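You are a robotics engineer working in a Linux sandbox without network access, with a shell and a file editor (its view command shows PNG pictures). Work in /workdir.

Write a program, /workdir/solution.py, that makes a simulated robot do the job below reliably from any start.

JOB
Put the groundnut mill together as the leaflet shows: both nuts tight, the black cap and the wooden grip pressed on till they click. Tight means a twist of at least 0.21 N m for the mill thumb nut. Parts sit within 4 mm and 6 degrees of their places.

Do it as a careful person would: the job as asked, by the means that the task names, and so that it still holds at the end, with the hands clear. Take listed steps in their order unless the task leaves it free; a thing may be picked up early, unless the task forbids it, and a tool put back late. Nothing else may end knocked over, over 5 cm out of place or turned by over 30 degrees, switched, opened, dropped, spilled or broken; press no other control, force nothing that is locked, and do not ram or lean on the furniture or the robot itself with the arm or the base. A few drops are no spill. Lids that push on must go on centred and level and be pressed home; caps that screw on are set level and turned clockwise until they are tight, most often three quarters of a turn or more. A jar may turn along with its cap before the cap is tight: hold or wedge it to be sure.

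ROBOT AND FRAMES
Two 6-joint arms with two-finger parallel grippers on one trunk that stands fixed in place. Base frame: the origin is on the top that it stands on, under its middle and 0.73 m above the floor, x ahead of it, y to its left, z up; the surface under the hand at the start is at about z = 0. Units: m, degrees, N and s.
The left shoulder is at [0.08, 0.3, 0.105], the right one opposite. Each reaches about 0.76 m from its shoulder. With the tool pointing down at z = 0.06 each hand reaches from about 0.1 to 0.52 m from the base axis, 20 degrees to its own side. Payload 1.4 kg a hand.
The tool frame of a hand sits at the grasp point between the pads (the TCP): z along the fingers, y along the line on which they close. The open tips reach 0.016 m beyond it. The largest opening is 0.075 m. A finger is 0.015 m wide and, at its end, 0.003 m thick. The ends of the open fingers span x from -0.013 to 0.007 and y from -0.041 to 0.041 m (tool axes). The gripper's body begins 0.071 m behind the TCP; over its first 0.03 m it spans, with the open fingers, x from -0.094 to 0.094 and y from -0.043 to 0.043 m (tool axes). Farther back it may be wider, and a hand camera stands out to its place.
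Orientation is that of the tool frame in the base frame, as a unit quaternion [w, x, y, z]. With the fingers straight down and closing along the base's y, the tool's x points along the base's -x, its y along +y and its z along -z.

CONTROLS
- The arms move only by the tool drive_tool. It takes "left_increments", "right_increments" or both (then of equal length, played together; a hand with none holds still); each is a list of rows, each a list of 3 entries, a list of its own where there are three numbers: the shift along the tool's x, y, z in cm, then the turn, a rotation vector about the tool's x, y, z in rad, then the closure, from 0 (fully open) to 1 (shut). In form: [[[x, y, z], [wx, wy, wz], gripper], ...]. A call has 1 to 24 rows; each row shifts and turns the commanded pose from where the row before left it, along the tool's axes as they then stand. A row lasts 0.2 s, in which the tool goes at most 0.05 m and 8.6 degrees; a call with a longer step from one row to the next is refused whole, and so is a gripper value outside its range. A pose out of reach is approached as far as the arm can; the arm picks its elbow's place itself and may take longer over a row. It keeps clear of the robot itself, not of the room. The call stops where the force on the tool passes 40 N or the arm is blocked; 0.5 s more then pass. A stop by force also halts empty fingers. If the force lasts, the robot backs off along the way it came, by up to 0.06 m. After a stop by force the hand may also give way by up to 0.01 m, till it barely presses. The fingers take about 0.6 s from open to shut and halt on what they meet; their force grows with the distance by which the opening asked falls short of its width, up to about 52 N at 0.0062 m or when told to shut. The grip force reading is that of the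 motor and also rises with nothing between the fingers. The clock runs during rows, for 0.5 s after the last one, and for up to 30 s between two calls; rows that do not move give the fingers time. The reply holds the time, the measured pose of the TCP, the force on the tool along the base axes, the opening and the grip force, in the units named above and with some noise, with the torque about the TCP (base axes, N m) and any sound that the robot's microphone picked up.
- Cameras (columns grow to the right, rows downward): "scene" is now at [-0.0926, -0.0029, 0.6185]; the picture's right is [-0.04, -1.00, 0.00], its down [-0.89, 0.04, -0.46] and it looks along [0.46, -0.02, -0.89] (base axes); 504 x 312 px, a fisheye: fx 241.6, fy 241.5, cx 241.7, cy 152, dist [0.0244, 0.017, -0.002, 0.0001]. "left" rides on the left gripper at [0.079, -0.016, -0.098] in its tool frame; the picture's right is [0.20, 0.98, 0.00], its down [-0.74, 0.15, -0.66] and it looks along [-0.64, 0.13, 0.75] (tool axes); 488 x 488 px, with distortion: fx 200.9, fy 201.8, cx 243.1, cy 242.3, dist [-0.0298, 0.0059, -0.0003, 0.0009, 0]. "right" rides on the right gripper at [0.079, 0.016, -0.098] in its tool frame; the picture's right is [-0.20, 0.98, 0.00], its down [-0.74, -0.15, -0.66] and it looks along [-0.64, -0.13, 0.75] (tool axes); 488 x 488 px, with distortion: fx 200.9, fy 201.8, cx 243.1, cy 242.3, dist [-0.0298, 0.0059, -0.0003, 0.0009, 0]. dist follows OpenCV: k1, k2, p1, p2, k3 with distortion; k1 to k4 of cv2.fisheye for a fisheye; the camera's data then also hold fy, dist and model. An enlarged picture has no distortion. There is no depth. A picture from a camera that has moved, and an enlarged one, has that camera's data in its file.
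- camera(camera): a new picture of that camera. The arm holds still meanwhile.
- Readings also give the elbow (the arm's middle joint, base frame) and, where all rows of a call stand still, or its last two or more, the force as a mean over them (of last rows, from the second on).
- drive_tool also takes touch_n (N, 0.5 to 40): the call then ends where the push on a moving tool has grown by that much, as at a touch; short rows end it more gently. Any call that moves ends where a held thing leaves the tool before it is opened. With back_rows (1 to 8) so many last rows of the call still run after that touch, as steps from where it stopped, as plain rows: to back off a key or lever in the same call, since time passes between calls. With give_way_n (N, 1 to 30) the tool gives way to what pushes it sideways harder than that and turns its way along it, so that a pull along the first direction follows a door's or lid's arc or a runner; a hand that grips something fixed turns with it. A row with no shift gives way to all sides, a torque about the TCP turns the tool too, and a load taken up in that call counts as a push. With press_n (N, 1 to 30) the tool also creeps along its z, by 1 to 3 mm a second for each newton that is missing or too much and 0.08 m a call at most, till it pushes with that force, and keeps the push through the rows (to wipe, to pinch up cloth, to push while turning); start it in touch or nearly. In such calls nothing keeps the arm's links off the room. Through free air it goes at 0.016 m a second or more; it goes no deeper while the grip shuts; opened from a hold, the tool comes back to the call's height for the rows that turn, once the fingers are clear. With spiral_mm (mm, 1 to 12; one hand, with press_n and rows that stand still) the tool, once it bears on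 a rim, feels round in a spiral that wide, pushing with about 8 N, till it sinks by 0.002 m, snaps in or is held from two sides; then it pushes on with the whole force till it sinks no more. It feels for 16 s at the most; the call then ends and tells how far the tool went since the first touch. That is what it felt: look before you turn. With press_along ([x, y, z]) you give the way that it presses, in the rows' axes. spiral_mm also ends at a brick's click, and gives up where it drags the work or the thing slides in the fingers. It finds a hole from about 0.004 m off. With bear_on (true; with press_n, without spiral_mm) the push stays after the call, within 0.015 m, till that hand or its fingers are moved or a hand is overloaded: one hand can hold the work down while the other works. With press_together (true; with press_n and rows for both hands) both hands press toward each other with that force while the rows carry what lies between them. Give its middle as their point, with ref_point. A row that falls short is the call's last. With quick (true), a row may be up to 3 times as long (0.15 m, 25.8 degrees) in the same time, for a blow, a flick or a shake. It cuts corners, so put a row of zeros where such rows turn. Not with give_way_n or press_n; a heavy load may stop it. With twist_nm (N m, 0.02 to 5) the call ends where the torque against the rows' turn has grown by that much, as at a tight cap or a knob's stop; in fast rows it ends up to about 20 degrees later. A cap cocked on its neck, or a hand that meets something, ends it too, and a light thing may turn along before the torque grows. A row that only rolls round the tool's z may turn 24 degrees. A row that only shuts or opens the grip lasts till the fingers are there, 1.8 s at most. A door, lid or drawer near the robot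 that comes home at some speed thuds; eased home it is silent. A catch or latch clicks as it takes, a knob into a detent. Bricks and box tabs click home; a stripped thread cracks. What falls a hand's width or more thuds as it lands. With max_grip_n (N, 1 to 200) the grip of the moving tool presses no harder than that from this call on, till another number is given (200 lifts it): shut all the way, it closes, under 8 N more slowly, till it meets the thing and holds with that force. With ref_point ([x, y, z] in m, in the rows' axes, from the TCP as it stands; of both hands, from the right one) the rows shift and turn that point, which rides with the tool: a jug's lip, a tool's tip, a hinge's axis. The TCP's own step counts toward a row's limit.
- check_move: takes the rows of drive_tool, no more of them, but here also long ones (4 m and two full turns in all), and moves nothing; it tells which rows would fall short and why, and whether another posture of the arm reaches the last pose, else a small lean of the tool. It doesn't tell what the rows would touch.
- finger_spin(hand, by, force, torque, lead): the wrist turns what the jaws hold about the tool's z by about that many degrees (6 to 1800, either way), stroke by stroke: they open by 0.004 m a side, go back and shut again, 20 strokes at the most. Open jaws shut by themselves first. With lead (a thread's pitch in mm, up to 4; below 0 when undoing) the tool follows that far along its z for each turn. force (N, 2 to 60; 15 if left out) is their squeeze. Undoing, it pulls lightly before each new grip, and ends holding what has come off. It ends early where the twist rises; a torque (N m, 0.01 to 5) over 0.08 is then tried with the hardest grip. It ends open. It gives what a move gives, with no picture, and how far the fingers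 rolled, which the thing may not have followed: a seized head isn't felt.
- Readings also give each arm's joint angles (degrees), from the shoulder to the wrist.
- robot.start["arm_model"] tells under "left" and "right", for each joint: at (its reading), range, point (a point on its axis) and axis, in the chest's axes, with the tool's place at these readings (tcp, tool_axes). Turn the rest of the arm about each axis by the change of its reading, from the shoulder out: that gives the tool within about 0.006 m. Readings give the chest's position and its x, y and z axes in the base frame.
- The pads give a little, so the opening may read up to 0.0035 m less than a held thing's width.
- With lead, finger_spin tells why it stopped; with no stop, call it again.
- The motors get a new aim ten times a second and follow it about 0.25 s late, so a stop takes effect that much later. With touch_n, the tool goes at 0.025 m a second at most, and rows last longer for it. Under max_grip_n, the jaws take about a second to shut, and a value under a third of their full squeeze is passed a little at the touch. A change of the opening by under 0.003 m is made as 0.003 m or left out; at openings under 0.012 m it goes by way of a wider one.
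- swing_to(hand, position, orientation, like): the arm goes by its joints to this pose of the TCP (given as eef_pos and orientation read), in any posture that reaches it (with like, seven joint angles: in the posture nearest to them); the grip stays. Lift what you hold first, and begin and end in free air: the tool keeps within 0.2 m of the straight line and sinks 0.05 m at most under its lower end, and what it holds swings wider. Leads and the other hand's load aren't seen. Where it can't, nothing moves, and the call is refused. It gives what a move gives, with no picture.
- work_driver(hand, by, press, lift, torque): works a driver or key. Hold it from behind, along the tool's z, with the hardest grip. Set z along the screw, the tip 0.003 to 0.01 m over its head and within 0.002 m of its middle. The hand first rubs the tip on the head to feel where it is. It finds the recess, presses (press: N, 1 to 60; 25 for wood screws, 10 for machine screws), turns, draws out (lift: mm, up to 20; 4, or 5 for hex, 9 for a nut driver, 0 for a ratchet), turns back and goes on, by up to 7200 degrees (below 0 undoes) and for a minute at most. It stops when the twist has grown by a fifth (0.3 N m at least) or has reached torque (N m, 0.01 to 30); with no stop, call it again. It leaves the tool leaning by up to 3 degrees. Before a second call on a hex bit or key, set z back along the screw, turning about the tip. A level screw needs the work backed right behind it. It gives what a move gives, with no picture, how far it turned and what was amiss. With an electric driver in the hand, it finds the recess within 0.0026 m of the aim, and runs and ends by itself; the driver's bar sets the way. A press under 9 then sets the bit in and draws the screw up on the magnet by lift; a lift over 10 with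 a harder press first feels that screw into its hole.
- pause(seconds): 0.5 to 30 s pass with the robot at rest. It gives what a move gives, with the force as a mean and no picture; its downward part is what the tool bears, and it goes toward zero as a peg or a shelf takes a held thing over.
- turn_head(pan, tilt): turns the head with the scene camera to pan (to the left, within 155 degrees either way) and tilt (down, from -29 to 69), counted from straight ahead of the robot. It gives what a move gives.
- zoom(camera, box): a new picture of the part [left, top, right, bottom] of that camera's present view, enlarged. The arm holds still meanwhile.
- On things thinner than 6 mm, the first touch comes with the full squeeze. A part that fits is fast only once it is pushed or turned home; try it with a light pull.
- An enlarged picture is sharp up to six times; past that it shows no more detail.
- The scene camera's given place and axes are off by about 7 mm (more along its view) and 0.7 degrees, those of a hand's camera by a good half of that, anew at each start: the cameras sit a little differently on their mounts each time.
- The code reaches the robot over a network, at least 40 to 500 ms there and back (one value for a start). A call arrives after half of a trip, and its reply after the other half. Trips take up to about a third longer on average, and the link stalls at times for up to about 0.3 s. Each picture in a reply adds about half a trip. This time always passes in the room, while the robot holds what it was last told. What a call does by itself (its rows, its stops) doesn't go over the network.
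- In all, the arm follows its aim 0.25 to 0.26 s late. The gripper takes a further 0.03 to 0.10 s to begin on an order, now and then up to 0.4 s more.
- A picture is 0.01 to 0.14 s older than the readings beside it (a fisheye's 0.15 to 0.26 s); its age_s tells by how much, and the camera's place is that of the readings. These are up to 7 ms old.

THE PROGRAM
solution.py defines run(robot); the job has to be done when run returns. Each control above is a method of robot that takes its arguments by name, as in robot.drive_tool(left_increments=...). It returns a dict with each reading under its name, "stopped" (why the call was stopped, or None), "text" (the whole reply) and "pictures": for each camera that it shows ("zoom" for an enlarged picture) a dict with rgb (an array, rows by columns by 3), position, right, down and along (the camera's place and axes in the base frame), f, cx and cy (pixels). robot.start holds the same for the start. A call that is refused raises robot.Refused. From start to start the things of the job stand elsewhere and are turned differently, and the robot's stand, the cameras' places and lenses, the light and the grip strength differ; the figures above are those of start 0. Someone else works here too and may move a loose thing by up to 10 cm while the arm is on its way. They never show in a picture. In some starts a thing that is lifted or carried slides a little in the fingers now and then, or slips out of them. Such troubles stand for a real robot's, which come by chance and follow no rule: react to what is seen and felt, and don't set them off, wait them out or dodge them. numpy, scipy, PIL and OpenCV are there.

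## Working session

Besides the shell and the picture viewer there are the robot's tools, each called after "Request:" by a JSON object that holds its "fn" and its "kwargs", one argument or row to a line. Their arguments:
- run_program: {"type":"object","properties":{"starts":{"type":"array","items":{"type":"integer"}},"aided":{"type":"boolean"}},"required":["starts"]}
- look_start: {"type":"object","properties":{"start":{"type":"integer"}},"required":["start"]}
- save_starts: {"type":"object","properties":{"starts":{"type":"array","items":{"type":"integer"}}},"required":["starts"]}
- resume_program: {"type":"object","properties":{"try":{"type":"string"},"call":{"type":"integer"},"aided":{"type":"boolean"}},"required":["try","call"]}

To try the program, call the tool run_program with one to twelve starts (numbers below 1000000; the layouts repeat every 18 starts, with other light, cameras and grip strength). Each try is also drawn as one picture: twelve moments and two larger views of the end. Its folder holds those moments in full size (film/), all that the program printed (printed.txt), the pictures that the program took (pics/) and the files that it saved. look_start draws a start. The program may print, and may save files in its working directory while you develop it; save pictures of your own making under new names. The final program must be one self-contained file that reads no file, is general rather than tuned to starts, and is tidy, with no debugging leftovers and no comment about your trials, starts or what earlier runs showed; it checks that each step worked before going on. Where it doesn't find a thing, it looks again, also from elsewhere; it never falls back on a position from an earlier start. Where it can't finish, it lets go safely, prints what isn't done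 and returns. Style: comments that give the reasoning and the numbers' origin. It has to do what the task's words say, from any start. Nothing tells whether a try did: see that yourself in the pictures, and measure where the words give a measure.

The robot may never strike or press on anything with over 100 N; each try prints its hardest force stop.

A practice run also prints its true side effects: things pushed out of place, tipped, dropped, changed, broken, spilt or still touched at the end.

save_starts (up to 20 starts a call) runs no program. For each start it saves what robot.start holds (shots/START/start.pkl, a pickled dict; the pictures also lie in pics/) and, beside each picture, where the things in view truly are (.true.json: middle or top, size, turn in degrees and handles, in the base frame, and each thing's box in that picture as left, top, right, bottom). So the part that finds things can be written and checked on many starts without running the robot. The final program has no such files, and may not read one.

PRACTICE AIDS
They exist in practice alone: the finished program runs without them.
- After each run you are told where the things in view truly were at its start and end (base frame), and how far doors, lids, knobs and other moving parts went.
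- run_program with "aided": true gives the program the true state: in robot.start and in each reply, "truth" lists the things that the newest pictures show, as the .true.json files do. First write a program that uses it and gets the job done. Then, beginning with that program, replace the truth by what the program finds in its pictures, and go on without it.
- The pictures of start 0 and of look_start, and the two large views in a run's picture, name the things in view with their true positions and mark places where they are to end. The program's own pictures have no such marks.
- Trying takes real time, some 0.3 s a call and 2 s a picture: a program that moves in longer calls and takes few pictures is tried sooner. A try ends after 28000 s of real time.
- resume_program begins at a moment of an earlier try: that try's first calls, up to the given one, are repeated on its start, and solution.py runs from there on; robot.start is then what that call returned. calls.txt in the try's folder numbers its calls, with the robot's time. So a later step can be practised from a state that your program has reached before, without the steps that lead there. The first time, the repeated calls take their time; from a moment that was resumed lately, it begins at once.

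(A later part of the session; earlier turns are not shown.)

```bash
cd /workdir/dev; mkdir -p bak/v038; cp p[1-9]_*.py p[abz]_*.py harness.py bak/v038/; W=200 ./lg 038_start35 30 60 'get_bearings|   sag'; cat p6_arm.py
```

```text
[30] see_hold bowl sup 0.71 d [-0.01 0.42 -1.27] r [ 0.05 -0.13 -0.02]
[31] drive l 24 [391.5 70.8 114.5] F [-7 3 -3] M [-0.01 0.08 -0.07] o 34.8 g 50 
[32] drive l 3 [408.3 68.5 101.4] F [-6 4 -3] M [ 0.01 0.1 -0.08] o 34.8 g 50 
[32] travel left q [-33. 69. 71. 65. -0. -5.] t 20.5
[33] learn left [-1.22 0.11 -0.06 -0.21 1.52 1.46] [ -7.13 -10.41 0.7 ] [-0.17 0. 0.11]
[33] see_hold bowl sup 0.72 d [ 0.2 0.14 -1.19] r [ 0.23 -0.06 -0.09]
[33] OBS bowl [ 2.23 -2.69 79.65] lean [-0.54 0.71] yaw -30.1 TRUE [408, 68, 96] yaw 91 tilt 1
[34] drive l 3 [405.9 71.1 87. ] F [-6 3 -2] M [-0.02 0.11 0.05] o 34.8 g 50 
[35] drive l 2 [406.3 71. 87.4] F [-6 3 -4] M [-0.02 0.11 0.03] o 34.8 g 50 
[36] learn left [-1.1 0.12 -0.08 -0.2 1.42 1.56] [ -7.01 -10.73 0.35] [-0.12 -0.02 0.11]
[36] see_hold bowl sup 0.70 d [ 0.26 0.24 -0.99] r [ 0.06 0.13 -0.03]
[36] OBS bowl [ 0.39 0.24 65.3 ] lean [ 0.21 -0.28] yaw -30.4 TRUE [406, 70, 82] yaw 90 tilt 0
[37] drive l 4 [407.1 70.9 77.1] F [0 0 2] M [0.03 0.11 0.02] o 34.8 g 50 
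[38] learn left [-1.04 0.14 -0.1 -0.15 1.36 1.62] [ -6.77 -11. 0.24] [-0.09 0.01 0.12]
[38] see_hold bowl sup 0.69 d [ 0.36 0.26 -1.15] r [ 0.26 0.06 -0.11]
[38] OBS bowl [ 0.8 0.58 55.19] lean [ 1.19 -0.58] yaw -30.4 TRUE [407, 70, 72] yaw 90 tilt 1
[39] drive l 6 {'touch_n': 12} [406.6 69.9 53.1] F [ 4 -3 1] M [-0.05 0. 0.02] o 33.6 g 43 
[40] learn left [-1.06 0.13 -0.11 -0.19 1.46 1.61] [ -6.53 -10.17 -0.18] [-0.18 -0.08 0.02]
[40] see_hold bowl sup 0.73 d [ 1.74 0.16 -1.94] r [ 0.36 -0.86 -0.14]
[40] OBS bowl [ 0.25 0.71 30.68] lean [-0.64 0.39] yaw -30.3 TRUE [406, 71, 47] yaw 84 tilt 0
[40] LOWERED True -1.3
[41] drive l 1 [406.4 69.9 52.8] F [ 1 -1 0] M [ 0.02 0.03 -0.01] o 47.6 g 0 
[42] drive l 6 [404.6 71.8 93.4] F [ 0 1 -4] M [-0.1 0. 0. ] o 47.6 g 0 
[43] drive l 13 [349.6 107.5 259.6] F [ 4 -3 4] M [-0.03 -0.07 0.08] o 47.6 g 0 
[43] travel left q [-32. 86. 58. 86. -4. 1.] t 2.3
[44] learn left [-0.9 0.09 -0.07 -0.22 1.35 1.77] [ -8.15 -12.75 0.85] [ 0.11 0.11 -0.04]
[44] RISE bowl 0.4 sup 0.89 TRUE [406, 71, 47] yaw 84 tilt 0
[44] #### saved 1 cpu 22
[44] === TAKE spindle right merit 0.95 at [ 502.98 -114.93 99.47] head 24 tilt 34 -> head 50 tilt 34 pt [ 0. 0. 125.] twist 0 skew 0 SEAT
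[45] drive l 21 [296. 300.4 534.2] F [0 2 3] M [ 0.03 0.12 -0.07] o 47.6 g 0 
[45] travel left q [ -0. 130. 75. 40. 1. -1.] t 3.7
[46] drive r 21 [356. 4.6 257.6] F [-5 -6 -7] M [ 0.05 -0.09 -0.01] o 75.0 g 0 
[46] travel right q [45. 67. 34. 91. 1. 1.] t 3.1
[47] learn right [-0. 0.76 -0.16 -0.82 1.49 0.18] [ -9.2 -13.59 -3.32] [-0.06 -0.27 0.01]
[48] drive r 11 [ 475.7 -124. 185.6] F [-5 -2 -3] M [ 0.03 0.1 -0.03] o 28.6 g 0 
[48] travel right q [24. 68. 54. 72. -3. -1.] t 3.9
[49] sight holder sup 0.83 d [ 4.56 0.84 -1.16] r [-0.17 -0.57 -0.07]
[49] learn right [-0.1 0.74 -0.13 -0.86 1.52 0.09] [-12.46 -14.3 -1.56] [-0.41 0.16 0.22]
[49] see_lean peg sup 0.65 d [ 0.07 -0.06 0.17] r [-0.38 0.78 -0. ]
[50] drive r 4 [ 492.9 -113.6 166. ] F [-7 -3 -2] M [-0.09 0.08 0.02] o 28.6 g 0 
[51] sight holder sup 0.85 d [-0.11 1.13 -0.02] r [-0.05 0.07 -0.08]
[51] learn right [-0.12 0.69 -0.12 -0.92 1.53 0.08] [-12.87 -15.52 -1.25] [-0.42 0.09 0.23]
[51] see_lean peg sup 0.65 d [ 0.03 -0.04 0.08] r [ 0.08 0.31 -0. ]
[52] drive r 5 {'touch_n': 25} [ 509.7 -107.8 138.7] F [-7 -3 -2] M [ 0.01 0.08 -0.02] o 28.6 g 0 
[53] sight holder sup 0.84 d [ 0.38 -0.23 0.07] r [-0.07 -0.04 0.07]
[53] learn right [-0.12 0.68 -0.11 -0.94 1.53 0.07] [-13.24 -15.42 -1.18] [-0.49 0.09 0.27]
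[53] see_lean peg sup 0.70 d [-0.01 0.01 0.16] r [ 0.02 -0.15 0. ]
[54] drive r 2 [ 510.1 -106.7 138. ] F [-7 -2 -2] M [ 0. 0.13 -0.01] o 28.6 g 0 
[55] drive r 2 [ 510.8 -106. 137.3] F [-2 0 3] M [-0.01 0.09 0.02] o 28.6 g 0 
[56] drive r 1 [ 512.7 -105.4 136.8] F [-10 -4 0] M [ 0.01 -0.08 -0.03] o 9.0 g 51 
[57] drive r 7 [ 509.3 -106. 193.2] F [-10 -4 -7] M [ 0.07 -0.09 0.01] o 9.0 g 51 
[58] see_hold spindle sup 0.65 d [ 0.18 -0.7 -1.04] r [-0.05 0.32 0.1 ]
[58] TROUBLE a pose is out of the right arm's reach 
[58] TROUBLE a pose is out of the right arm's reach 
[58] TROUBLE a pose is out of the right arm's reach 
[58] TROUBLE a pose is out of the right arm's reach 
[58] TROUBLE a pose is out of the right arm's reach 
[58] TROUBLE a pose is out of the right arm's reach 
[58] TROUBLE a pose is out of the right arm's reach 
[58] TROUBLE a pose is out of the right arm's reach 
[58] TROUBLE a pose is out of the right arm's reach 
[58] TROUBLE a pose is out of the right arm's reach 
[58] Traceback (most recent call last):


# ----------------------------------------------------------------------------
# Driving an arm accurately in spite of its soft, sticky joints.
# ----------------------------------------------------------------------------
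WIDEST = 0.075


class Trouble(Exception):
    """A step did not work out; the message says what was seen or felt."""


class Arm:
    """Poses given to and got from an Arm are true ones. Pictures supply what the motors'
    readings lack: the joints' `offsets`, and for the rest a turn (`bias`) and a shift (`drift`)."""

    # A joint follows only once its aim is this far beyond it (measured in small steps).
    PLAY = np.array([0.05, 0.1, 0.1, 0.75, 0.6, 0.7]) * DEG
    SAG = np.array([0.4, 1, 1, 2, 1.2, 1.2]) * DEG  # in free air no joint trails its aim by more
    STIFFNESS = np.array([200, 240, 190, 11, 11, 10])  # N m a radian, measured while pressing

    def __init__(self, robot, side, sounds):
        self.robot, self.side, self.sounds = robot, side, sounds
        self.linkage = Linkage(robot.start["arm_model"][side], np.array(robot.start["chest position"]))
        self.offsets, self.bias, self.drift, self.sightings = np.zeros(6), np.eye(4), np.zeros(3), []
        self.read(robot.start)
        self.aim, self.gap = self.q.copy(), WIDEST
        self.lean = np.zeros(6)  # how much of its play each joint has taken up, -1 to 1
        self.lens = View(robot.start["pictures"][side])
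        self.given_mount = inverse(self.linkage.tool(self.q)) @ self.lens.eye
        self.mount = self.given_mount
        self.at_mill = None  # the tool's true pose and the joints when the mill was last seen

    def read(self, reply):
        w, x, y, z = reply[self.side + "_orientation"]
        self.q = self.linkage.joints(pose(reply[self.side + "_eef_pos"], Rotation.from_quat([x, y, z, w]).as_matrix()))
        self.opening = reply[self.side + "_opening"]
        self.listen(reply)

    def listen(self, reply):
        heard = reply["text"].partition("heard:")[2].partition("\n")[0]
        self.sounds += heard.replace(",", " ").split()

    @property
    def tool(self):
        return self.tools(self.q)

    def tools(self, q):
        T = self.linkage.tool(q + self.offsets) @ self.bias
        T[..., :3, 3] += self.drift
        return T

    def joints(self, T):
        T = np.array(T)
        T[..., :3, 3] -= self.drift
        return self.linkage.joints(T @ inverse(self.bias)) - self.offsets

    def is_at(self, T, q=None):
        """Takes note that the tool truly is at T, with the joints as they are or at q."""
        reading = self.linkage.tool((self.q if q is None else q) + self.offsets)
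        self.bias, self.drift = pose(axes=reading[:3, :3].T @ T[:3, :3]), T[:3, 3] - reading[:3, 3]

    def learn(self, shift, angle):
        """Keeps the tool's present pose as a sighting, good to a shift and an angle, and fits
        the joints' offsets to all sightings. That carries what was seen over to other postures."""
        T = self.tool
        self.sightings = [s for s in self.sightings if np.abs(s[0] - self.q).max() > 6 * DEG]
        self.sightings.append((self.q, T, np.repeat([shift, angle], 3)))
        q, seen, errors = (np.array(column) for column in zip(*self.sightings))
        # Big joints are found up to a degree off, the wrist's up to 6; the arm's foot some millimetres.
        likely = np.r_[np.array([0.7, 0.7, 0.7, 3, 3, 4]) * DEG, [6 * MM] * 3]

        def misses(x):
            tools = self.linkage.tool(q + x[:6])
            turns = Rotation.from_matrix(seen[:, :3, :3] @ tools[:, :3, :3].transpose(0, 2, 1)).as_rotvec()
            return np.r_[(np.c_[(seen - tools)[:, :3, 3] - x[6:], turns] / errors).ravel(), x / likely]
        self.offsets = least_squares(misses, np.r_[self.offsets, 0, 0, 0], x_scale=likely, loss="soft_l1").x[:6]
        self.is_at(T)

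    def hand(self):
        """The hand as an entry of a scene: it hides things from its camera."""
        return hand_solids(self.opening), self.tool

    def look(self, points):
        """An enlarged picture of the given points from the hand's camera."""
        self.lens.eye = self.tool @ self.mount
        reply = self.robot.zoom(camera=self.side, box=self.lens.box_around(points))
        view = View(reply["pictures"]["zoom"])
        self.listen(reply)
        # The wrist creeps on after a move; the picture tells where it has got to.
        self.q = self.linkage.joints(view.eye @ inverse(self.given_mount))
        view.eye = self.tool @ self.mount
        return view

    def find_mount(self):
        """Places the camera on the hand by the two open fingertips, which must
        show dark against a plain ground. Their corners lie at `tips`."""
        tips = np.array([[6.5, side * (self.opening / MM / 2 + 1.3), 15.5] for side in (-1, 1)]) * MM
        view = self.look(carry(self.tool, np.vstack([tips + [0, side * 0.022, 0] for side in (-1, 1)])))
        view.eye = self.given_mount
        grey = view.rgb.mean(2)
        dark = np.argwhere(grey < 0.55 * np.median(grey))[:, ::-1]
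        seen = []
        for pixel in view.project(tips):
            near = dark[np.linalg.norm(dark - pixel, axis=1) < 0.1 * view.focal[0]]
            if len(near) < 50:
                raise Trouble(f"the {self.side} fingertips do not show")
            seen.append(near[near[:, 1] < near[:, 1].min() + 4].mean(0))
        offset = least_squares(lambda by: (view.project(tips + by * MM) - seen).ravel(), np.zeros(3)).x
        self.mount = shifted(self.given_mount, -offset * MM)

    def send(self, aims, gap=None, **how):
        """Plays joint aims as rows of drive_tool. A change of the fingers' gap comes
        first, in a row of its own. Returns why it stopped, or None."""
        gap = self.gap if gap is None else float(np.clip(gap, 0, WIDEST))
        rows, last = [], self.aim
        for aim in [self.aim] * (gap != self.gap) + list(aims):
            whole = inverse(self.linkage.tool(last)) @ self.linkage.tool(aim)
            # A row may go 50 mm and 8.6 degrees at most.
            count = int(max(length(whole[:3, 3]) / 0.044, length(turn_of(whole)) / (7.5 * DEG))) + 1
            between = np.linspace(last, aim, count + 1)
            for a, b in zip(between, between[1:]):
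                step = inverse(self.linkage.tool(a)) @ self.linkage.tool(b)
                rows.append((b, [(step[:3, 3] * 100).tolist(), turn_of(step).tolist(), 1 - gap / WIDEST]))
            last = aim
        for first in range(0, len(rows), 24):
            some, sag = rows[first:first + 24], self.aim - self.q
            reply = self.robot.drive_tool(**{self.side + "_increments": [row for _, row in some]}, **how)
            self.read(reply)
            self.gap = gap
            for aim, _ in some:
                self.lean = np.clip(self.lean + (aim - self.aim) / self.PLAY / 2, -1, 1)
                self.aim = aim
            if reply["stopped"] or "commanded pose is now the measured" in reply["text"]:
                self.aim, self.lean = self.q.copy(), np.zeros(6)
                return (reply["stopped"] or "it fell short").partition(";")[0]
            if "out of reach" in reply["text"]:
                self.aim = self.q + sag
                return "it was out of reach"
        return None

    @property
    def sag(self):
        """How far the joints' load holds them back from their aims."""
        return self.aim - self.q - self.lean * self.PLAY

    def follow(self, path, gap=None, sag=None, **how):
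        """Takes the joints along a path, aiming ahead of each by its sag and its play."""
        sag = self.sag if sag is None else sag
        aims, lean = [], self.lean
        for before, q in zip([self.q, *path], path):
            # The play is crossed gradually, or the readings' scatter would make it hunt.
            lean = np.clip(lean + (q - before) / (0.3 * DEG), -1, 1)
            aims.append(q + sag + lean * self.PLAY)
        stopped = self.send(aims + aims[-1:], gap, **how)
        if not stopped:
            self.lean = lean
        return stopped

    def through(self, poses, **how):
        path = self.joints(poses)
        if np.min(self.linkage.slack(path)) < -1 * DEG:
            raise Trouble("a move would leave the arm's reach")
        return self.follow(path, **how)

    def line(self, goal, speed=0.05, **how):
        """Moves the tool straight to a pose, at `speed` in m/s."""
        start = self.tool
        far = max(length(goal[:3, 3] - start[:3, 3]), 0.15 * length(turn_of(inverse(start) @ goal)))
        count = int(far / (0.2 * speed)) + 1
        return self.through([blend(start, goal, (n + 1) / count) for n in range(count)], **how)

    def withdraw(self, by):
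        """Shifts the tool straight by a vector, as far as the arm reaches."""
        path = self.joints([shifted(self.tool, share * by) for share in np.linspace(0, 1, int(length(by) / 0.01) + 2)[1:]])
        path = path[:np.argmin(np.r_[self.linkage.slack(path), -1] > 0)]
        return self.follow(path) if len(path) else None

    def slopes(self, point):
        """How a point of the tool (tool axes) moves with each joint, 3 x 6."""
        return np.array([carry(T, point) - carry(self.tool, point) for T in self.tools(self.q + np.eye(6) * 1e-4)]).T / 1e-4

    def nudge(self, point, by, rows=1, force=0.0, **how):
        """Shifts a point of the tool by the three big joints alone. They have hardly any play, so
        this is the exact way to go a few millimetres. `force` (N) is added to the point's downward
        push: each joint is aimed ahead by as much as its share will bend it, or the soft wrist
        would turn the push aside."""
        slopes = self.slopes(point)
        step = np.r_[np.linalg.solve(slopes[:, :3], by), 0, 0, 0] - force * slopes[2] / self.STIFFNESS
        aims = [np.clip(self.aim + step * min(n / rows, 1), self.linkage.low, self.linkage.high) for n in range(1, rows + 2)]
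        return self.send(aims, **how)

    def settle(self, goal, point=(0, 0, 0), within=0.9 * MM):
        """Brings the tool to a pose, above all its `point` (tool axes)."""
        for attempt in range(4):
            miss = carry(goal, point) - carry(self.tool, point)
            if attempt < 2 and (length(turn_of(inverse(goal) @ self.tool)) > 0.9 * DEG or length(miss) > 5 * MM):
                stopped = self.line(goal)
            elif length(miss) > within:
                stopped = self.nudge(point, miss * (1 if length(miss) > 2 * MM else 0.7))
            else:
                return
            if stopped:
                raise Trouble(f"the {self.side} hand was stopped: {stopped}")

    def set_gap(self, gap, **how):
        return self.send([], gap, **how)
```

```bash
cd /workdir/dev; W=200 ./lg 038_start25 30 110 'get_bearings|   sag|learn|  drive' | head -60
```

```text
[31] travel left q [-33. 68. 71. 67. 0. -6.] t 19.5
[32] see_hold bowl sup 0.69 d [-1.15 0.01 -0.63] r [-0.55 0.72 0.23]
[32] OBS bowl [-0.8 -2. 76.7] lean [0.02 0.19] yaw -30.3 TRUE [405, 68, 93] yaw -86 tilt 0
[37] see_hold bowl sup 0.68 d [-1.15 -0.06 -0.65] r [-0.49 0.67 0.2 ]
[37] OBS bowl [-1.73 -0.14 65.05] lean [-0.52 -0.27] yaw -31.6 TRUE [404, 70, 82] yaw -88 tilt 0
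[40] see_hold bowl sup 0.69 d [-1.14 -0.07 -0.64] r [-0.47 0.72 0.19]
[40] OBS bowl [-1.63 -0.23 65.24] lean [-0.53 -0.28] yaw -31.6 TRUE [404, 70, 82] yaw -88 tilt 0
[44] see_hold bowl sup 0.68 d [-1.1 -0.08 -0.61] r [-0.48 0.73 0.2 ]
[44] OBS bowl [-1.4 -0.09 65.38] lean [0.97 0.02] yaw -30.7 TRUE [405, 70, 82] yaw -87 tilt 1
[46] see_hold bowl sup 0.67 d [-1.04 0. -0.58] r [-0.41 0.73 0.17]
[46] OBS bowl [-2.42 0.77 54.86] lean [ 2.07 -0.72] yaw -30.6 TRUE [404, 71, 72] yaw -87 tilt 2
[48] see_hold bowl sup 0.70 d [-1.2 0.05 -0.64] r [-0.42 0.23 0.17]
[48] OBS bowl [ 1.19 -0.35 30.33] lean [-0.15 0.34] yaw -31.2 TRUE [407, 70, 47] yaw -88 tilt 0
[48] LOWERED True -1.7
[51] travel left q [-32. 85. 57. 89. -1. -1.] t 2.3
[52] RISE bowl -0.3 sup 0.84 TRUE [407, 70, 47] yaw -88 tilt 0
[52] #### saved 1 cpu 24
[52] === TAKE spindle right merit 0.95 at [ 534.56 -135.92 99.48] head 21 tilt 34 -> head 49 tilt 34 pt [ 0. 0. 125.] twist 0 skew 0 SEAT
[53] travel left q [ 1. 130. 76. 40. 0. 0.] t 3.7
[54] travel right q [45. 66. 32. 92. -1. 0.] t 3.1
[56] travel right q [20. 66. 50. 72. 3. 1.] t 3.7
[57] sight holder sup 0.83 d [ 0.38 -0.04 -2.64] r [-0.03 -0.08 -0.08]
[57] see_lean peg sup 0.60 d [0.03 0.02 0.12] r [-0.29 0.63 0. ]
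[59] sight holder sup 0.83 d [ 0.22 0.13 -0.53] r [-0.19 0.01 0.03]
[59] see_lean peg sup 0.64 d [0. 0.03 0.13] r [-0.05 0.19 -0. ]
[61] sight holder sup 0.83 d [-0.85 3.03 0.42] r [-0.06 0.04 0.22]
[61] see_lean peg sup 0.71 d [-0.01 0. 0.25] r [ 0.17 -0.21 -0. ]
[68] see_hold spindle sup 0.67 d [ 0.61 -0.71 -0.44] r [-0.25 0.89 0.17]
[69] travel right q [45. 54. 27. 84. 2. -3.] t 6.2
[71] see_hold spindle sup 0.57 d [ 2.74 -0.48 -1.05] r [ 0.58 -0.17 -0.37]
[71] OBS spindle [ 7.73 -18.21 72.15] lean [-2.68 2.47] yaw 49.2 TRUE [410, 54, 132] yaw -69 tilt 3
[77] see_hold spindle sup 0.42 d [ 1.4 0.37 -0.73] r [ 0.79 -0.41 -0.24]
[77] see_hold spindle sup 0.62 d [-4.71 0.38 -6.78] r [-0.22 8.26 0.2 ]
[77] see_hold spindle sup 0.63 d [5.19 0.26 4.65] r [-0.31 8.42 0.1 ]
[77] see_hold spindle sup 0.42 d [5.26 0.59 2.91] r [ 1.66 -0.84 0.75]
[77] OBS spindle [-20.18 2.3 78.42] lean [8.31 1.77] yaw 49.0 TRUE [391, 74, 130] yaw -64 tilt 10
[83] see_hold spindle sup 0.38 d [ 1.17 -0.06 -2.05] r [-0.71 0.44 0.63]
[83] see_hold spindle sup 0.41 d [6.89 0.29 2.49] r [-0.77 1.88 0.73]
[83] see_hold spindle sup 0.30 d [14.36 0.68 8.25] r [ 1.8 -8.13 1.77]
[83] see_hold spindle sup 0.34 d [-1.89 1.05 -0.38] r [ 0.92 -15.31 -0.9 ]
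[83] OBS spindle [-2.15 12.16 73.97] lean [ 0.33 -4.66] yaw 48.7 TRUE [394, 70, 126] yaw -70 tilt 11
[89] see_hold spindle sup 0.41 d [ 1.45 -0.14 -1.18] r [-1.16 2.92 1.1 ]
[89] see_hold spindle sup 0.43 d [-2.34 0.04 -3.45] r [-0.35 1.79 0.34]
[89] see_hold spindle sup 0.60 d [-3.41 -0.48 2.2 ] r [-1.26 14.05 1.8 ]
[89] see_hold spindle sup 0.35 d [-4.48 0.06 1.88] r [ 1.18 -11.98 0. ]
[89] OBS spindle [-14.75 -10.64 76.04] lean [9.78 6.29] yaw 48.7 TRUE [399, 65, 126] yaw -73 tilt 14
[95] see_hold spindle sup 0.24 d [ 1. -0.87 0.09] r [ 0.48 0.44 -0.73]
[95] see_hold spindle sup 0.37 d [10.13 1.39 -6.77] r [ 3.84 -16.55 -3.39]
[95] see_hold spindle sup 0.30 d [20.53 0.21 -0.58] r [ 2.37 -29.07 -4.53]
[95] see_hold spindle sup 0.34 d [ 2.19 0.21 -2.46] r [ 2.33 -5.63 -2.79]
[95] OBS spindle [27.55 10.98 70.63] lean [-17.39 -8.77] yaw 51.7 TRUE [396, 53, 124] yaw -69 tilt 18
[101] see_hold spindle sup 0.37 d [-0.11 -0.11 -0.23] r [ 3.14 -6.84 -3.8 ]
[101] see_hold spindle sup 0.61 d [-2.22 -1.16 12.05] r [-0.56 20.08 0.99]
[101] see_hold spindle sup 0.42 d [-8.77 0.02 -0.4 ] r [ 0.69 5.26 -0.66]
[101] see_hold spindle sup 0.34 d [-8.01 0.01 -4.7 ] r [ 0.78 -2.62 -0.6 ]
[101] OBS spindle [-16.87 -32.99 63.45] lean [11.12 18.24] yaw 48.3 TRUE [401, 58, 122] yaw -66 tilt 22
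[108] see_hold spindle sup 0.33 d [ 0.28 -0.46 -2.24] r [ 0.83 0.87 -1.42]
[108] see_hold spindle sup 0.58 d [-7.42 -0.12 -2.66] r [ 0.2 12.79 -0.53]
[108] see_hold spindle sup 0.63 d [15.72 -0.6 4.37] r [ 0.3 12.53 -0.68]
[108] see_hold spindle sup 0.32 d [10.59 0.71 -9.03] r [ 2.74 -20.78 -3.06]
```

```bash
cd /workdir/dev; W=220 ./lg 038_start25 62 77 'get_bearings|   sag|learn'; ls ../runs/038_start25 | head -80 | tail -45 | tr '\n' ' '; ./pic 038_start25 420 3 f0068 f0071 
```

```text
[62] drive r 2 [ 528.6 -115.8 141.3] F [-9 -4 -4] M [-0.03 -0.01 -0.03] o 28.5 g 0 
[63] drive r 2 [ 526.5 -116.3 138.4] F [6 1 2] M [-0.06 0.11 -0.03] o 28.5 g 0 
[64] drive r 2 [ 528.1 -116.1 141. ] F [6 2 2] M [-0.02 0.08 -0.03] o 28.5 g 0 
[65] drive r 2 [ 526.2 -116.3 138.6] F [10 2 2] M [-0.04 0.1 -0.05] o 28.5 g 0 
[66] drive r 1 [ 526.6 -116.1 139.9] F [-2 -2 0] M [ 0.03 -0.02 -0.06] o 8.9 g 54 
[67] drive r 7 [ 526.1 -116.2 197.6] F [-9 -4 -9] M [ 0.08 -0.14 -0.06] o 8.9 g 54 
[68] see_hold spindle sup 0.67 d [ 0.61 -0.71 -0.44] r [-0.25 0.89 0.17]
[69] drive r 15 [403.4 54.1 209. ] F [3 0 3] M [-0.18 -0.14 -0.01] o 8.9 g 54 
[69] travel right q [45. 54. 27. 84. 2. -3.] t 6.2
[71] see_hold spindle sup 0.57 d [ 2.74 -0.48 -1.05] r [ 0.58 -0.17 -0.37]
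[71] OBS spindle [ 7.73 -18.21 72.15] lean [-2.68 2.47] yaw 49.2 TRUE [410, 54, 132] yaw -69 tilt 3
[72] drive r 3 [407.6 59.9 204. ] F [7 2 8] M [-0.65 -0.29 0.01] o 9.2 g 54 
[73] drive r 2 [408.8 63.2 203.8] F [-4 -9 -4] M [-0.71 -0.54 -0.07] o 9.2 g 54 
[74] drive r 2 [386.2 80.6 204.5] F [-7 -6 -7] M [-0.11 0.01 0.01] o 8.9 g 54 
[75] drive r 2 [401. 70.9 206.5] F [-3 -3 -2] M [-0.01 -0.1 -0.03] o 8.9 g 54 
[77] see_hold spindle sup 0.42 d [ 1.4 0.37 -0.73] r [ 0.79 -0.41 -0.24]
[77] see_hold spindle sup 0.62 d [-4.71 0.38 -6.78] r [-0.22 8.26 0.2 ]
[77] see_hold spindle sup 0.63 d [5.19 0.26 4.65] r [-0.31 8.42 0.1 ]
[77] see_hold spindle sup 0.42 d [5.26 0.59 2.91] r [ 1.66 -0.84 0.75]
[77] OBS spindle [-20.18 2.3 78.42] lean [8.31 1.77] yaw 49.0 TRUE [391, 74, 130] yaw -64 tilt 10
f0088_get_bearings_stand.jpg f0089_see_hold_spindle.jpg f0094_get_bearings_stand.jpg f0095_see_hold_spindle.jpg f0100_get_bearings_stand.jpg f0101_see_hold_spindle.jpg f0106_get_bearings_stand.jpg f0107_get_bearings_stand.jpg f0108_see_hold_spindle.jpg f0114_get_bearings_stand.jpg f0115_see_hold_spindle.jpg f0117_get_bearings_stand.jpg f0118_see_hold_spindle.jpg f0121_get_bearings_stand.jpg f0122_see_hold_spindle.jpg f0127_get_bearings_stand.jpg f0128_see_hold_spindle.jpg f0133_get_bearings_stand.jpg f0134_see_hold_spindle.jpg f0138_get_bearings_stand.jpg f0139_see_hold_spindle.jpg f0144_get_bearings_stand.jpg f0145_see_hold_spindle.jpg f0147_get_bearings_stand.jpg f0148_see_hold_spindle.jpg f0150_get_bearings_stand.jpg f0151_see_hold_spindle.jpg f0156_get_bearings_stand.jpg f0157_see_hold_spindle.jpg f0162_get_bearings_stand.jpg f0163_see_hold_spindle.jpg f0167_get_bearings_stand.jpg f0168_see_hold_spindle.jpg f0171_get_bearings_stand.jpg f0172_see_hold_spindle.jpg f0177_get_bearings_stand.jpg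 f0178_see_hold_spindle.jpg f0184_get_bearings_stand.jpg f0185_see_hold_spindle.jpg f0187_get_bearings_stand.jpg f0188_see_hold_spindle.jpg f0193_get_bearings_stand.jpg f0194_see_hold_spindle.jpg f0199_get_bearings_stand.jpg f0200_see_hold_spindle.jpg 2
```

View /tmp/m.png

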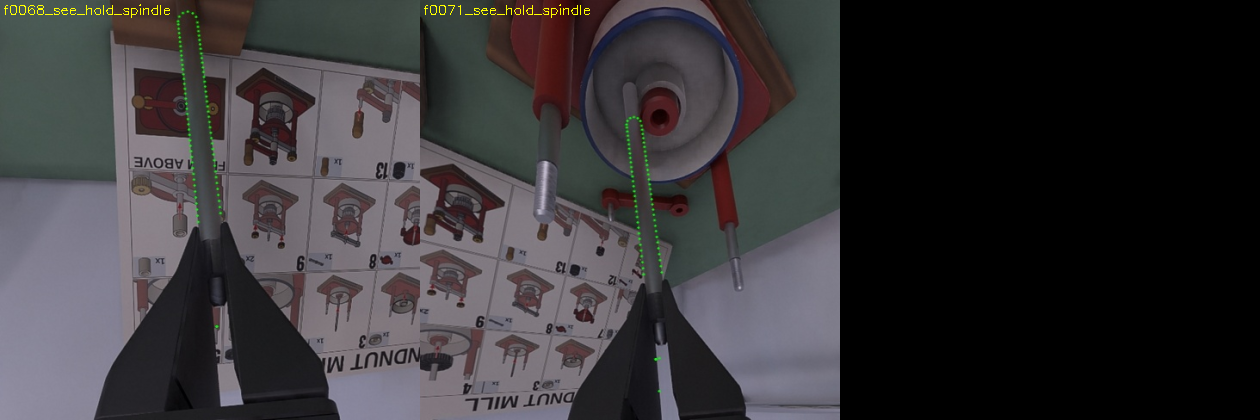

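```bash
cd /workdir/dev; W=190 ./lg 038_start30 130 345 'get_bearings|   sag|learn|  drive|see_lean|PEG|travel' | awk 'NR<28 || /TAKE|TROUBLE|RISE|LOWERED|saved|SURVEY/'; W=190 ./lg 038_start30 310 400 'get_bearings|   sag|learn|  drive|see_lean|PEG|travel' | head -40
```

```text
[130] sight upper burr sup 0.53 d [-0.23 0.06 0.3 ] r [-0.18 0.2 -0.01]
[130] sight upper burr sup 0.53 d [-0.27 0.15 0.3 ] r [-2.96 -0.81 -0.04]
[130] sight upper burr sup 0.53 d [-0.19 -0.03 0.28] r [2.6 1.21 0.03]
[132] sight upper burr sup 0.61 d [ 0.6 -0. -0.25] r [ 0.06 0.12 -0.02]
[137] see_hold upper burr sup 0.65 d [-0.22 0.49 -0.7 ] r [ 0.01 -0.1 -0. ]
[139] see_hold upper burr sup 0.60 d [-0.64 0.48 -0.03] r [-0.11 -0.06 0.07]
[139] OBS upper burr [ 0.32 1.83 233.9 ] lean [-0.51 0.05] yaw -40.1 TRUE [405, 72, 245] yaw -61 tilt 1
[144] see_hold upper burr sup 0.56 d [-0.68 0.44 0.08] r [-0.03 -0.01 0.02]
[144] OBS upper burr [ 1.78 1.11 219.87] lean [ 0.11 -0.25] yaw -40.1 TRUE [406, 71, 231] yaw -61 tilt 0
[149] see_hold upper burr sup 0.57 d [-0.71 0.48 0.05] r [-0.06 -0.04 0.04]
[149] OBS upper burr [ -0.36 -0.15 218.84] lean [ 0.07 -0.22] yaw -40.4 TRUE [404, 70, 229] yaw -61 tilt 0
[151] see_hold upper burr sup 0.58 d [-0.52 0.45 -0.08] r [ 0.19 0.13 -0.13]
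[151] OBS upper burr [ -0.39 -0.73 211.78] lean [ 1.29 -0.56] yaw -40.5 TRUE [404, 69, 222] yaw -61 tilt 1
[153] see_hold upper burr sup 0.59 d [-0.42 0.24 -0.33] r [ 0.18 -0.16 -0.12]
[153] OBS upper burr [ -1.73 -0.58 129.42] lean [ 0.46 -0.22] yaw -40.5 TRUE [404, 70, 140] yaw -61 tilt 1
[153] LOWERED True -2.6
[157] RISE upper burr 0.3 sup 0.61 TRUE [407, 71, 88] yaw -60 tilt 0
[157] #### saved 4 cpu 47
[157] === TAKE worm left merit 0.66 at [ 326.42 -107.52 16.99] head -60 tilt 34 -> head -20 tilt 34 pt [ 0. 0. 22.] twist 0 skew 0 SEAT
[159] sight worm sup 0.80 d [-0.82 -2.52 2.19] r [-0.33 0.23 -0. ]
[161] sight worm sup 0.87 d [0.18 0.65 0.2 ] r [-0.13 0.1 -0. ]
[163] sight worm sup 0.78 d [-0.45 -0.42 -0.2 ] r [-0.04 0.1 -0.01]
[167] see_hold worm sup 0.85 d [-0.16 0.46 -1.07] r [ 0.13 0.04 -0.08]
[169] see_hold worm sup 0.60 d [-0.49 0.51 -0.14] r [-0.64 1.3 0.44]
[169] OBS worm [ 0.81 -1. 231.46] lean [-0.06 -1.55] yaw -30.2 TRUE [405, 69, 249] yaw 13 tilt 1
[174] see_hold worm sup 0.58 d [-0.67 0.39 0. ] r [-0.03 0.81 0.02]
[174] OBS worm [ 0.38 -3.7 220.16] lean [0.18 1.33] yaw -30.1 TRUE [405, 70, 237] yaw 13 tilt 2
[226] TROUBLE the worm does not go on 
[310] TROUBLE the worm does not go on 
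[317] === TAKE worm right merit 0.50 at [ 326.42 -107.52 16.99] head 30 tilt 43 -> head 50 tilt 43 pt [ 0. 0. 22.] twist 0 skew 0 SEAT
[310] TROUBLE the worm does not go on 
[313] see_hold worm sup 0.84 d [-0.08 0.42 -1.36] r [ 0.24 -1.13 -0.16]
[317] === TAKE worm right merit 0.50 at [ 326.42 -107.52 16.99] head 30 tilt 43 -> head 50 tilt 43 pt [ 0. 0. 22.] twist 0 skew 0 SEAT
[322] sight worm sup 0.89 d [ 5.15 -0.44 -1.33] r [-0.12 -0.01 -0. ]
[324] sight worm sup 0.89 d [ 0.61 -1.29 0.06] r [-0.1 -0. 0. ]
[326] sight worm sup 0.38 d [-1.9 -0.1 0.48] r [ 0.09 -0.14 0.04]
[326] sight worm sup 0.43 d [-5. -1.08 1.38] r [0.22 0.06 0.49]
[326] sight worm sup 0.48 d [-1.61 0.02 0.42] r [-0.14 0.05 -0.03]
[326] reconsider worm sup 0.49 d [-7.88 -2.94 -0.07] r [-0.22 0.23 -0.04]
[326] reconsider worm sup 0.17 d [8.09 3. 1.78] r [-0.28 0.28 -1.23]
[326] reconsider worm sup 0.49 d [ 0.07 0.04 -0.04] r [-0.22 0.17 -0.04]
[331] see_hold worm sup 0.59 d [ 1.39 0.13 -4.13] r [-0.71 2.7 0.68]
[334] see_hold worm sup 0.61 d [-0.25 -0.22 2.24] r [-0.1 0.47 0.1 ]
[334] OBS worm [ 0.94 1.22 230.91] lean [ 0.86 -0.38] yaw 30.0 TRUE [410, 73, 247] yaw -18 tilt 0
[338] see_hold worm sup 0.61 d [ 0.09 -0.08 -0.55] r [ 0.04 -0.21 -0.03]
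[338] OBS worm [ -6.11 4.91 221.96] lean [-0.83 -0.01] yaw 29.6 TRUE [410, 72, 236] yaw -18 tilt 1
[343] see_hold worm sup 0.49 d [ 0.2 0.09 -0.85] r [-0.01 0.89 0.01]
[343] OBS worm [ -2.26 1.65 222.72] lean [0.82 0.31] yaw 30.6 TRUE [415, 70, 237] yaw -17 tilt 1
[346] see_hold worm sup 0.51 d [ 0.06 -0. -0.69] r [ 0.12 -0.13 -0.13]
[346] OBS worm [ 4.84 -1.03 218.72] lean [-1.08 -0.34] yaw 29.6 TRUE [418, 68, 233] yaw -18 tilt 1
[349] see_hold worm sup 0.45 d [ 0.12 -0.04 -1.62] r [ 0.14 -0.38 -0.14]
[349] see_hold worm sup 0.51 d [ 1.47 0.1 -2.55] r [ 0.23 -0.49 -0.23]
[349] see_hold worm sup 0.56 d [-11.9 0.58 10.89] r [-0.79 -0.4 0.8 ]
[349] see_hold worm sup 0.51 d [ 1.47 0.1 -2.55] r [ 0.24 -0.49 -0.25]
[349] OBS worm [ 14.49 6.11 221.76] lean [-0.11 -1.47] yaw 29.2 TRUE [415, 67, 235] yaw -19 tilt 1
[354] see_hold worm sup 0.61 d [-0.32 0.12 -0.38] r [-0.2 0.26 0.2 ]
[354] OBS worm [ 0.91 3.78 222.22] lean [-0.07 -0.02] yaw 30.3 TRUE [401, 62, 235] yaw -18 tilt 2
[357] see_hold worm sup 0.47 d [-0.62 0.12 -0.96] r [ 0.13 0.83 -0.15]
[357] OBS worm [ -1.88 1.2 220.06] lean [0.35 1.02] yaw 30.3 TRUE [399, 60, 233] yaw -18 tilt 2
[359] see_hold worm sup 0.41 d [-0.19 0.01 1.45] r [-0.78 0.27 0.78]
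[359] see_hold worm sup 0.59 d [-5.91 -0.14 3.19] r [-0.08 -2.19 0.08]
[359] see_hold worm sup 0.46 d [-1.35 -0.01 -0.97] r [-0.08 -1.53 0.07]
[359] see_hold worm sup 0.52 d [-1.29 0.07 4.09] r [-0.64 -3.99 0.65]
[359] OBS worm [ 6.35 6.27 218.24] lean [-1.47 -0.25] yaw 30.4 TRUE [400, 61, 229] yaw -18 tilt 2
[361] see_hold worm sup 0.59 d [0.9 0. 0.86] r [-0.17 0.16 0.16]
[361] OBS worm [ 4.1 4.01 221.04] lean [-1.25 -0.31] yaw 30.3 TRUE [399, 60, 233] yaw -18 tilt 2
[366] see_hold worm sup 0.54 d [3.1 0.23 3.62] r [-0.2 1.3 0.16]
[366] OBS worm [ -0.28 -0.25 218.93] lean [ 0.6 -0.2] yaw 29.7 TRUE [395, 56, 234] yaw -19 tilt 2
[368] see_hold worm sup 0.49 d [-1.38 -0.03 -1.62] r [ 0.25 0.97 -0.28]
[368] OBS worm [ 3.78 1.19 221.08] lean [ 0.65 -0.09] yaw 29.6 TRUE [400, 62, 234] yaw -19 tilt 1
```

```bash
cd /workdir/dev; cat p2_vision.py
```

```text
# ----------------------------------------------------------------------------
# Pictures, and fitting a model's edges to them.
# ----------------------------------------------------------------------------
class View:
    """A picture with its camera. eye is the camera's pose (right, down, along)."""

    def __init__(self, picture, eye=None):
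        self.rgb = np.asarray(picture["rgb"])
        self.height, self.width = self.rgb.shape[:2]
        self.focal = np.array([picture["f"], picture.get("fy", picture["f"])], float)
        self.centre = np.array([picture["cx"], picture["cy"]], float)
        self.model, self.dist = picture.get("model"), picture.get("dist")
        axes = np.array([picture["right"], picture["down"], picture["along"]], float).T
        u, _, vt = np.linalg.svd(axes)
        self.eye = pose(picture["position"], u @ vt) if eye is None else eye
        # Logarithms make an edge as strong in shade as in bright light.
        self.log = cv2.GaussianBlur(np.log(self.rgb.astype(np.float32) + 12), (0, 0), 0.8)

    def project(self, points):
        c = carry(inverse(self.eye), np.atleast_2d(points))
        xy = c[..., :2] / np.maximum(c[..., 2:], 1e-3)
        rr = np.sum(xy * xy, -1, keepdims=True) if self.model else None
        if self.model == "fisheye":
            a = np.arctan(np.sqrt(rr))
            xy = unit(xy) * a * (1 + sum(k * a ** (2 * i + 2) for i, k in enumerate(self.dist)))
        elif self.model:
            k1, k2, p1, p2 = self.dist[:4]
            x, y, rr = xy[:, :1], xy[:, 1:], np.minimum(rr, 4.0)
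            xy = xy * (1 + k1 * rr + k2 * rr * rr) + np.hstack(
                [2 * p1 * x * y + p2 * (rr + 2 * x * x), p1 * (rr + 2 * y * y) + 2 * p2 * x * y])
        return xy * self.focal + self.centre

    def inside(self, pixels, margin=0):
        return np.all((pixels >= margin) & (pixels <= np.array([self.width, self.height]) - 1 - margin), -1)

    def box_around(self, points):
        """A square box for zoom that holds the points, as far as the picture goes."""
        pixels = np.clip(self.project(points), 0, [self.width, self.height])
        side = int(np.clip(np.ptp(pixels, axis=0).max(), 84, self.height))  # 84 px: six times enlarged
        corner = (pixels.min(0) + pixels.max(0) - side) / 2
        left, top = np.clip(corner, 0, [self.width - side, self.height - side]).astype(int).tolist()
        return [left, top, left + side, top + side]

    def pick(self, image, pixels, beyond):
        """The image's values at the nearest pixels; `beyond` outside of it."""
        column = np.clip(pixels[..., 0] + 0.5, 0, self.width - 1).astype(int)
        row = np.clip(pixels[..., 1] + 0.5, 0, self.height - 1).astype(int)
        return np.where(self.inside(pixels), image[row, column], beyond)

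    def sample(self, image, pixels):
        pixels = np.asarray(pixels, np.float32)
        return cv2.remap(image, pixels[..., 0], pixels[..., 1], cv2.INTER_LINEAR,
                         borderMode=cv2.BORDER_REPLICATE)


def visible_edges(view, solids, T, others, spacing=5.0):
    """Points on the edges that the view shows of a model at T, with their
    directions, about `spacing` pixels apart."""
    eye = view.eye[:3, 3]
    local_eye = carry(inverse(T), eye)
    found = [edge for solid in solids for edge in solid.edges(local_eye, spacing / view.focal[0])]
    points = carry(T, np.vstack([p for p, _ in found]))
    along = np.vstack([d for _, d in found]) @ T[:3, :3].T
    keep = view.inside(view.project(points), 3) & ((points - eye) @ view.eye[:3, 2] > 0.02)
    points, along = points[keep], along[keep]
    far = np.linalg.norm(points - eye, axis=1)
    keep = first_hit([(solids, T)] + list(others), eye, unit(points - eye)) > far - 0.7 * MM
    return points[keep], along[keep]


def edge_normals(view, points, along):
    pixels = view.project(points)
    tangent = unit(view.project(points + 0.2 * MM * along) - pixels)
    return pixels, tangent, np.c_[-tangent[:, 1], tangent[:, 0]]


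def edge_profiles(view, pixels, tangent, normal, reach):
    """How much like an edge (0 to 1) the picture is at each whole pixel up to
    `reach` along each normal, and that edge's offset to a fraction of a pixel."""
    offsets = np.arange(-reach - 2, reach + 3, dtype=float)
    line = pixels[:, None] + offsets[None, :, None] * normal[:, None]
    strips = [view.sample(view.log, line + s * tangent[:, None]) for s in (-1.5, 0, 1.5)]
    mean = sum(strips) / 3
    across = np.linalg.norm(mean[:, 2:] - mean[:, :-2], axis=2) / 2
    lengthwise = np.linalg.norm(strips[2] - strips[0], axis=2)[:, 2:-2] / 3
    left, mid, right = across[:, :-2], across[:, 1:-1], across[:, 2:]
    peak = (mid > left) & (mid >= right)
    fine = offsets[2:-2] + np.where(peak, (right - left) / (2 * (2 * mid - left - right) + 1e-9), 0)
    # Sensor grain gives slopes of about 0.015 a pixel; clear edges 0.05 and more.
    strength = mid ** 2 / (mid ** 2 + 0.04 ** 2 + (2 * lengthwise) ** 2)
    return np.where(peak, strength, 0), fine


def fit(views, solids, T, others=(), spread=(5 * MM, 3 * DEG), prior=None, reach=4 * MM, pivot=None):
    """Moves the model from T until its edges lie on the pictures' edges.

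    Each edge point is drawn to the picture's edges within a window that
    narrows from `reach` to about a pixel. `spread` is how far the model may
    plausibly be from `prior`: shift and turn, each one number or one for each
    axis of the frame, about `pivot` (else the model's middle). Returns the pose, the share of the edges that the
    pictures bear out, and the covariance (shift, turn) about the model's middle."""
    prior = T if prior is None else prior
    hull = hull_of(solids)
    middle = (hull.min(0) + hull.max(0)) / 2 if pivot is None else pivot
    stiffness = np.diag(1 / np.r_[np.ones(3) * spread[0], np.ones(3) * spread[1]] ** 2)
    support, H = 0.0, stiffness
    for stage in range(7):
        gathered = []
        centre = carry(T, middle)
        for view in views:
            points, along = visible_edges(view, solids, T, others)
            if len(points) < 5:
                continue
            pixels, tangent, normal = edge_normals(view, points, along)
            scale = view.focal[0] / length(points.mean(0) - view.eye[:3, 3])
            window = max(reach * scale * 0.55 ** stage if stage < 5 else 0, 1.2)
            strength, offset = edge_profiles(view, pixels, tangent, normal, int(min(2 * window + 2, 60)))
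            slope = np.stack([np.sum((view.project(points + 1e-4 * e) - pixels) * normal, 1) / 1e-4
                              for e in np.eye(3)], 1)
            gathered.append((np.hstack([slope, np.cross(points - centre, slope)]), strength, offset, window))
        if not gathered:
            return T, 0.0, np.linalg.inv(stiffness)
        away = np.r_[centre - carry(prior, middle), turn_of(T @ inverse(prior))]
        step = np.zeros(6)
        for _ in range(5):
            H, g, borne = stiffness.copy(), -stiffness @ (away + step), []
            for J, strength, offset, window in gathered:
                miss = offset - (J @ step)[:, None]
                pull = strength * np.exp(-0.5 * (miss / window) ** 2)
                total = pull.sum(1) + 0.15  # the 0.15 stands for "no edge here"
                # Neighbouring points err alike, so each counts as 2 px off at best.
                weight = pull.sum(1) / total / (4 + window ** 2)
                H += J.T @ (J * weight[:, None])
                g += J.T @ ((pull * miss).sum(1) / total / (4 + window ** 2))
                borne.append(pull.max(1))
            step += np.linalg.solve(H, g)
        support = float(np.concatenate(borne).mean())
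        T = shifted(turned_about(T, step[3:], centre), step[:3])
    return T, support, np.linalg.inv(H)


def edge_support(view, solids, T, others):
    """The share of a model's visible edges that the picture shows where they should be."""
    points, along = visible_edges(view, solids, T, others)
    if len(points) < 5:
        return 0.0
    return float(edge_profiles(view, *edge_normals(view, points, along), 2)[0].max(1).mean())


def slide_to_edges(view, solids, T, others, reach):
    """Slides the model across the view, by up to `reach`, to where its edges
    match best. Returns the pose there and the match (0 to 1)."""
    points, along = visible_edges(view, solids, T, others, spacing=8)
    if len(points) < 8:
        return T, 0.0
    depth = (points.mean(0) - view.eye[:3, 3]) @ view.eye[:3, 2]
    pixels, _, normal = edge_normals(view, points, along)
    span = reach * view.focal[0] / depth
    stride = max(span / 24, 1.0)
    soft = cv2.GaussianBlur(view.log, (0, 0), 0.7 * stride)
    slopes = [cv2.Sobel(soft, -1, 1 - i, i) * (stride + 1) / 16 for i in (0, 1)]
    steps = np.arange(-span, span + stride / 2, stride)
    shifts = np.stack(np.meshgrid(steps, steps), -1).reshape(-1, 2)
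    at = pixels + shifts[:, None]
    gx, gy = (view.sample(slope, at) for slope in slopes)
    across = np.sum((gx * normal[:, :1] + gy * normal[:, 1:]) ** 2, 2)
    lengthwise = np.sum((gy * normal[:, :1] - gx * normal[:, 1:]) ** 2, 2)
    match = (across / (across + 0.04 ** 2 + 4 * lengthwise)).mean(1)
    best = int(np.argmax(match))
    return shifted(T, view.eye[:3, :2] @ (shifts[best] * depth / view.focal)), float(match[best])


def locate(view, solids, T, others, spread, reach, pivot=None, wide=False):
    """Fits a model that may be up to `reach` from T: across the view, and if the
    search is `wide`, along it too. Returns its pose and support."""
    hull = carry(T, hull_of(solids))
    line = hull.mean(0) - view.eye[:3, 3]
    # Depths are so close together that the model's outline moves by about 1.5 mm from one to the next.
    count = int(reach / length(line) * np.ptp(hull, axis=0).max() / (3 * MM)) + 1 if wide else 0
    slid = sorted((slide_to_edges(view, solids, shifted(T, unit(line) * reach * n / max(count, 1)), others, reach)
                   for n in range(-count, count + 1)), key=lambda start: -start[1])
    return max((fit([view], solids, start, others, spread, T, 3 * MM, pivot)[:2]
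                for start in [T] + [start for start, _ in slid[:3]]), key=lambda f: f[1])
```

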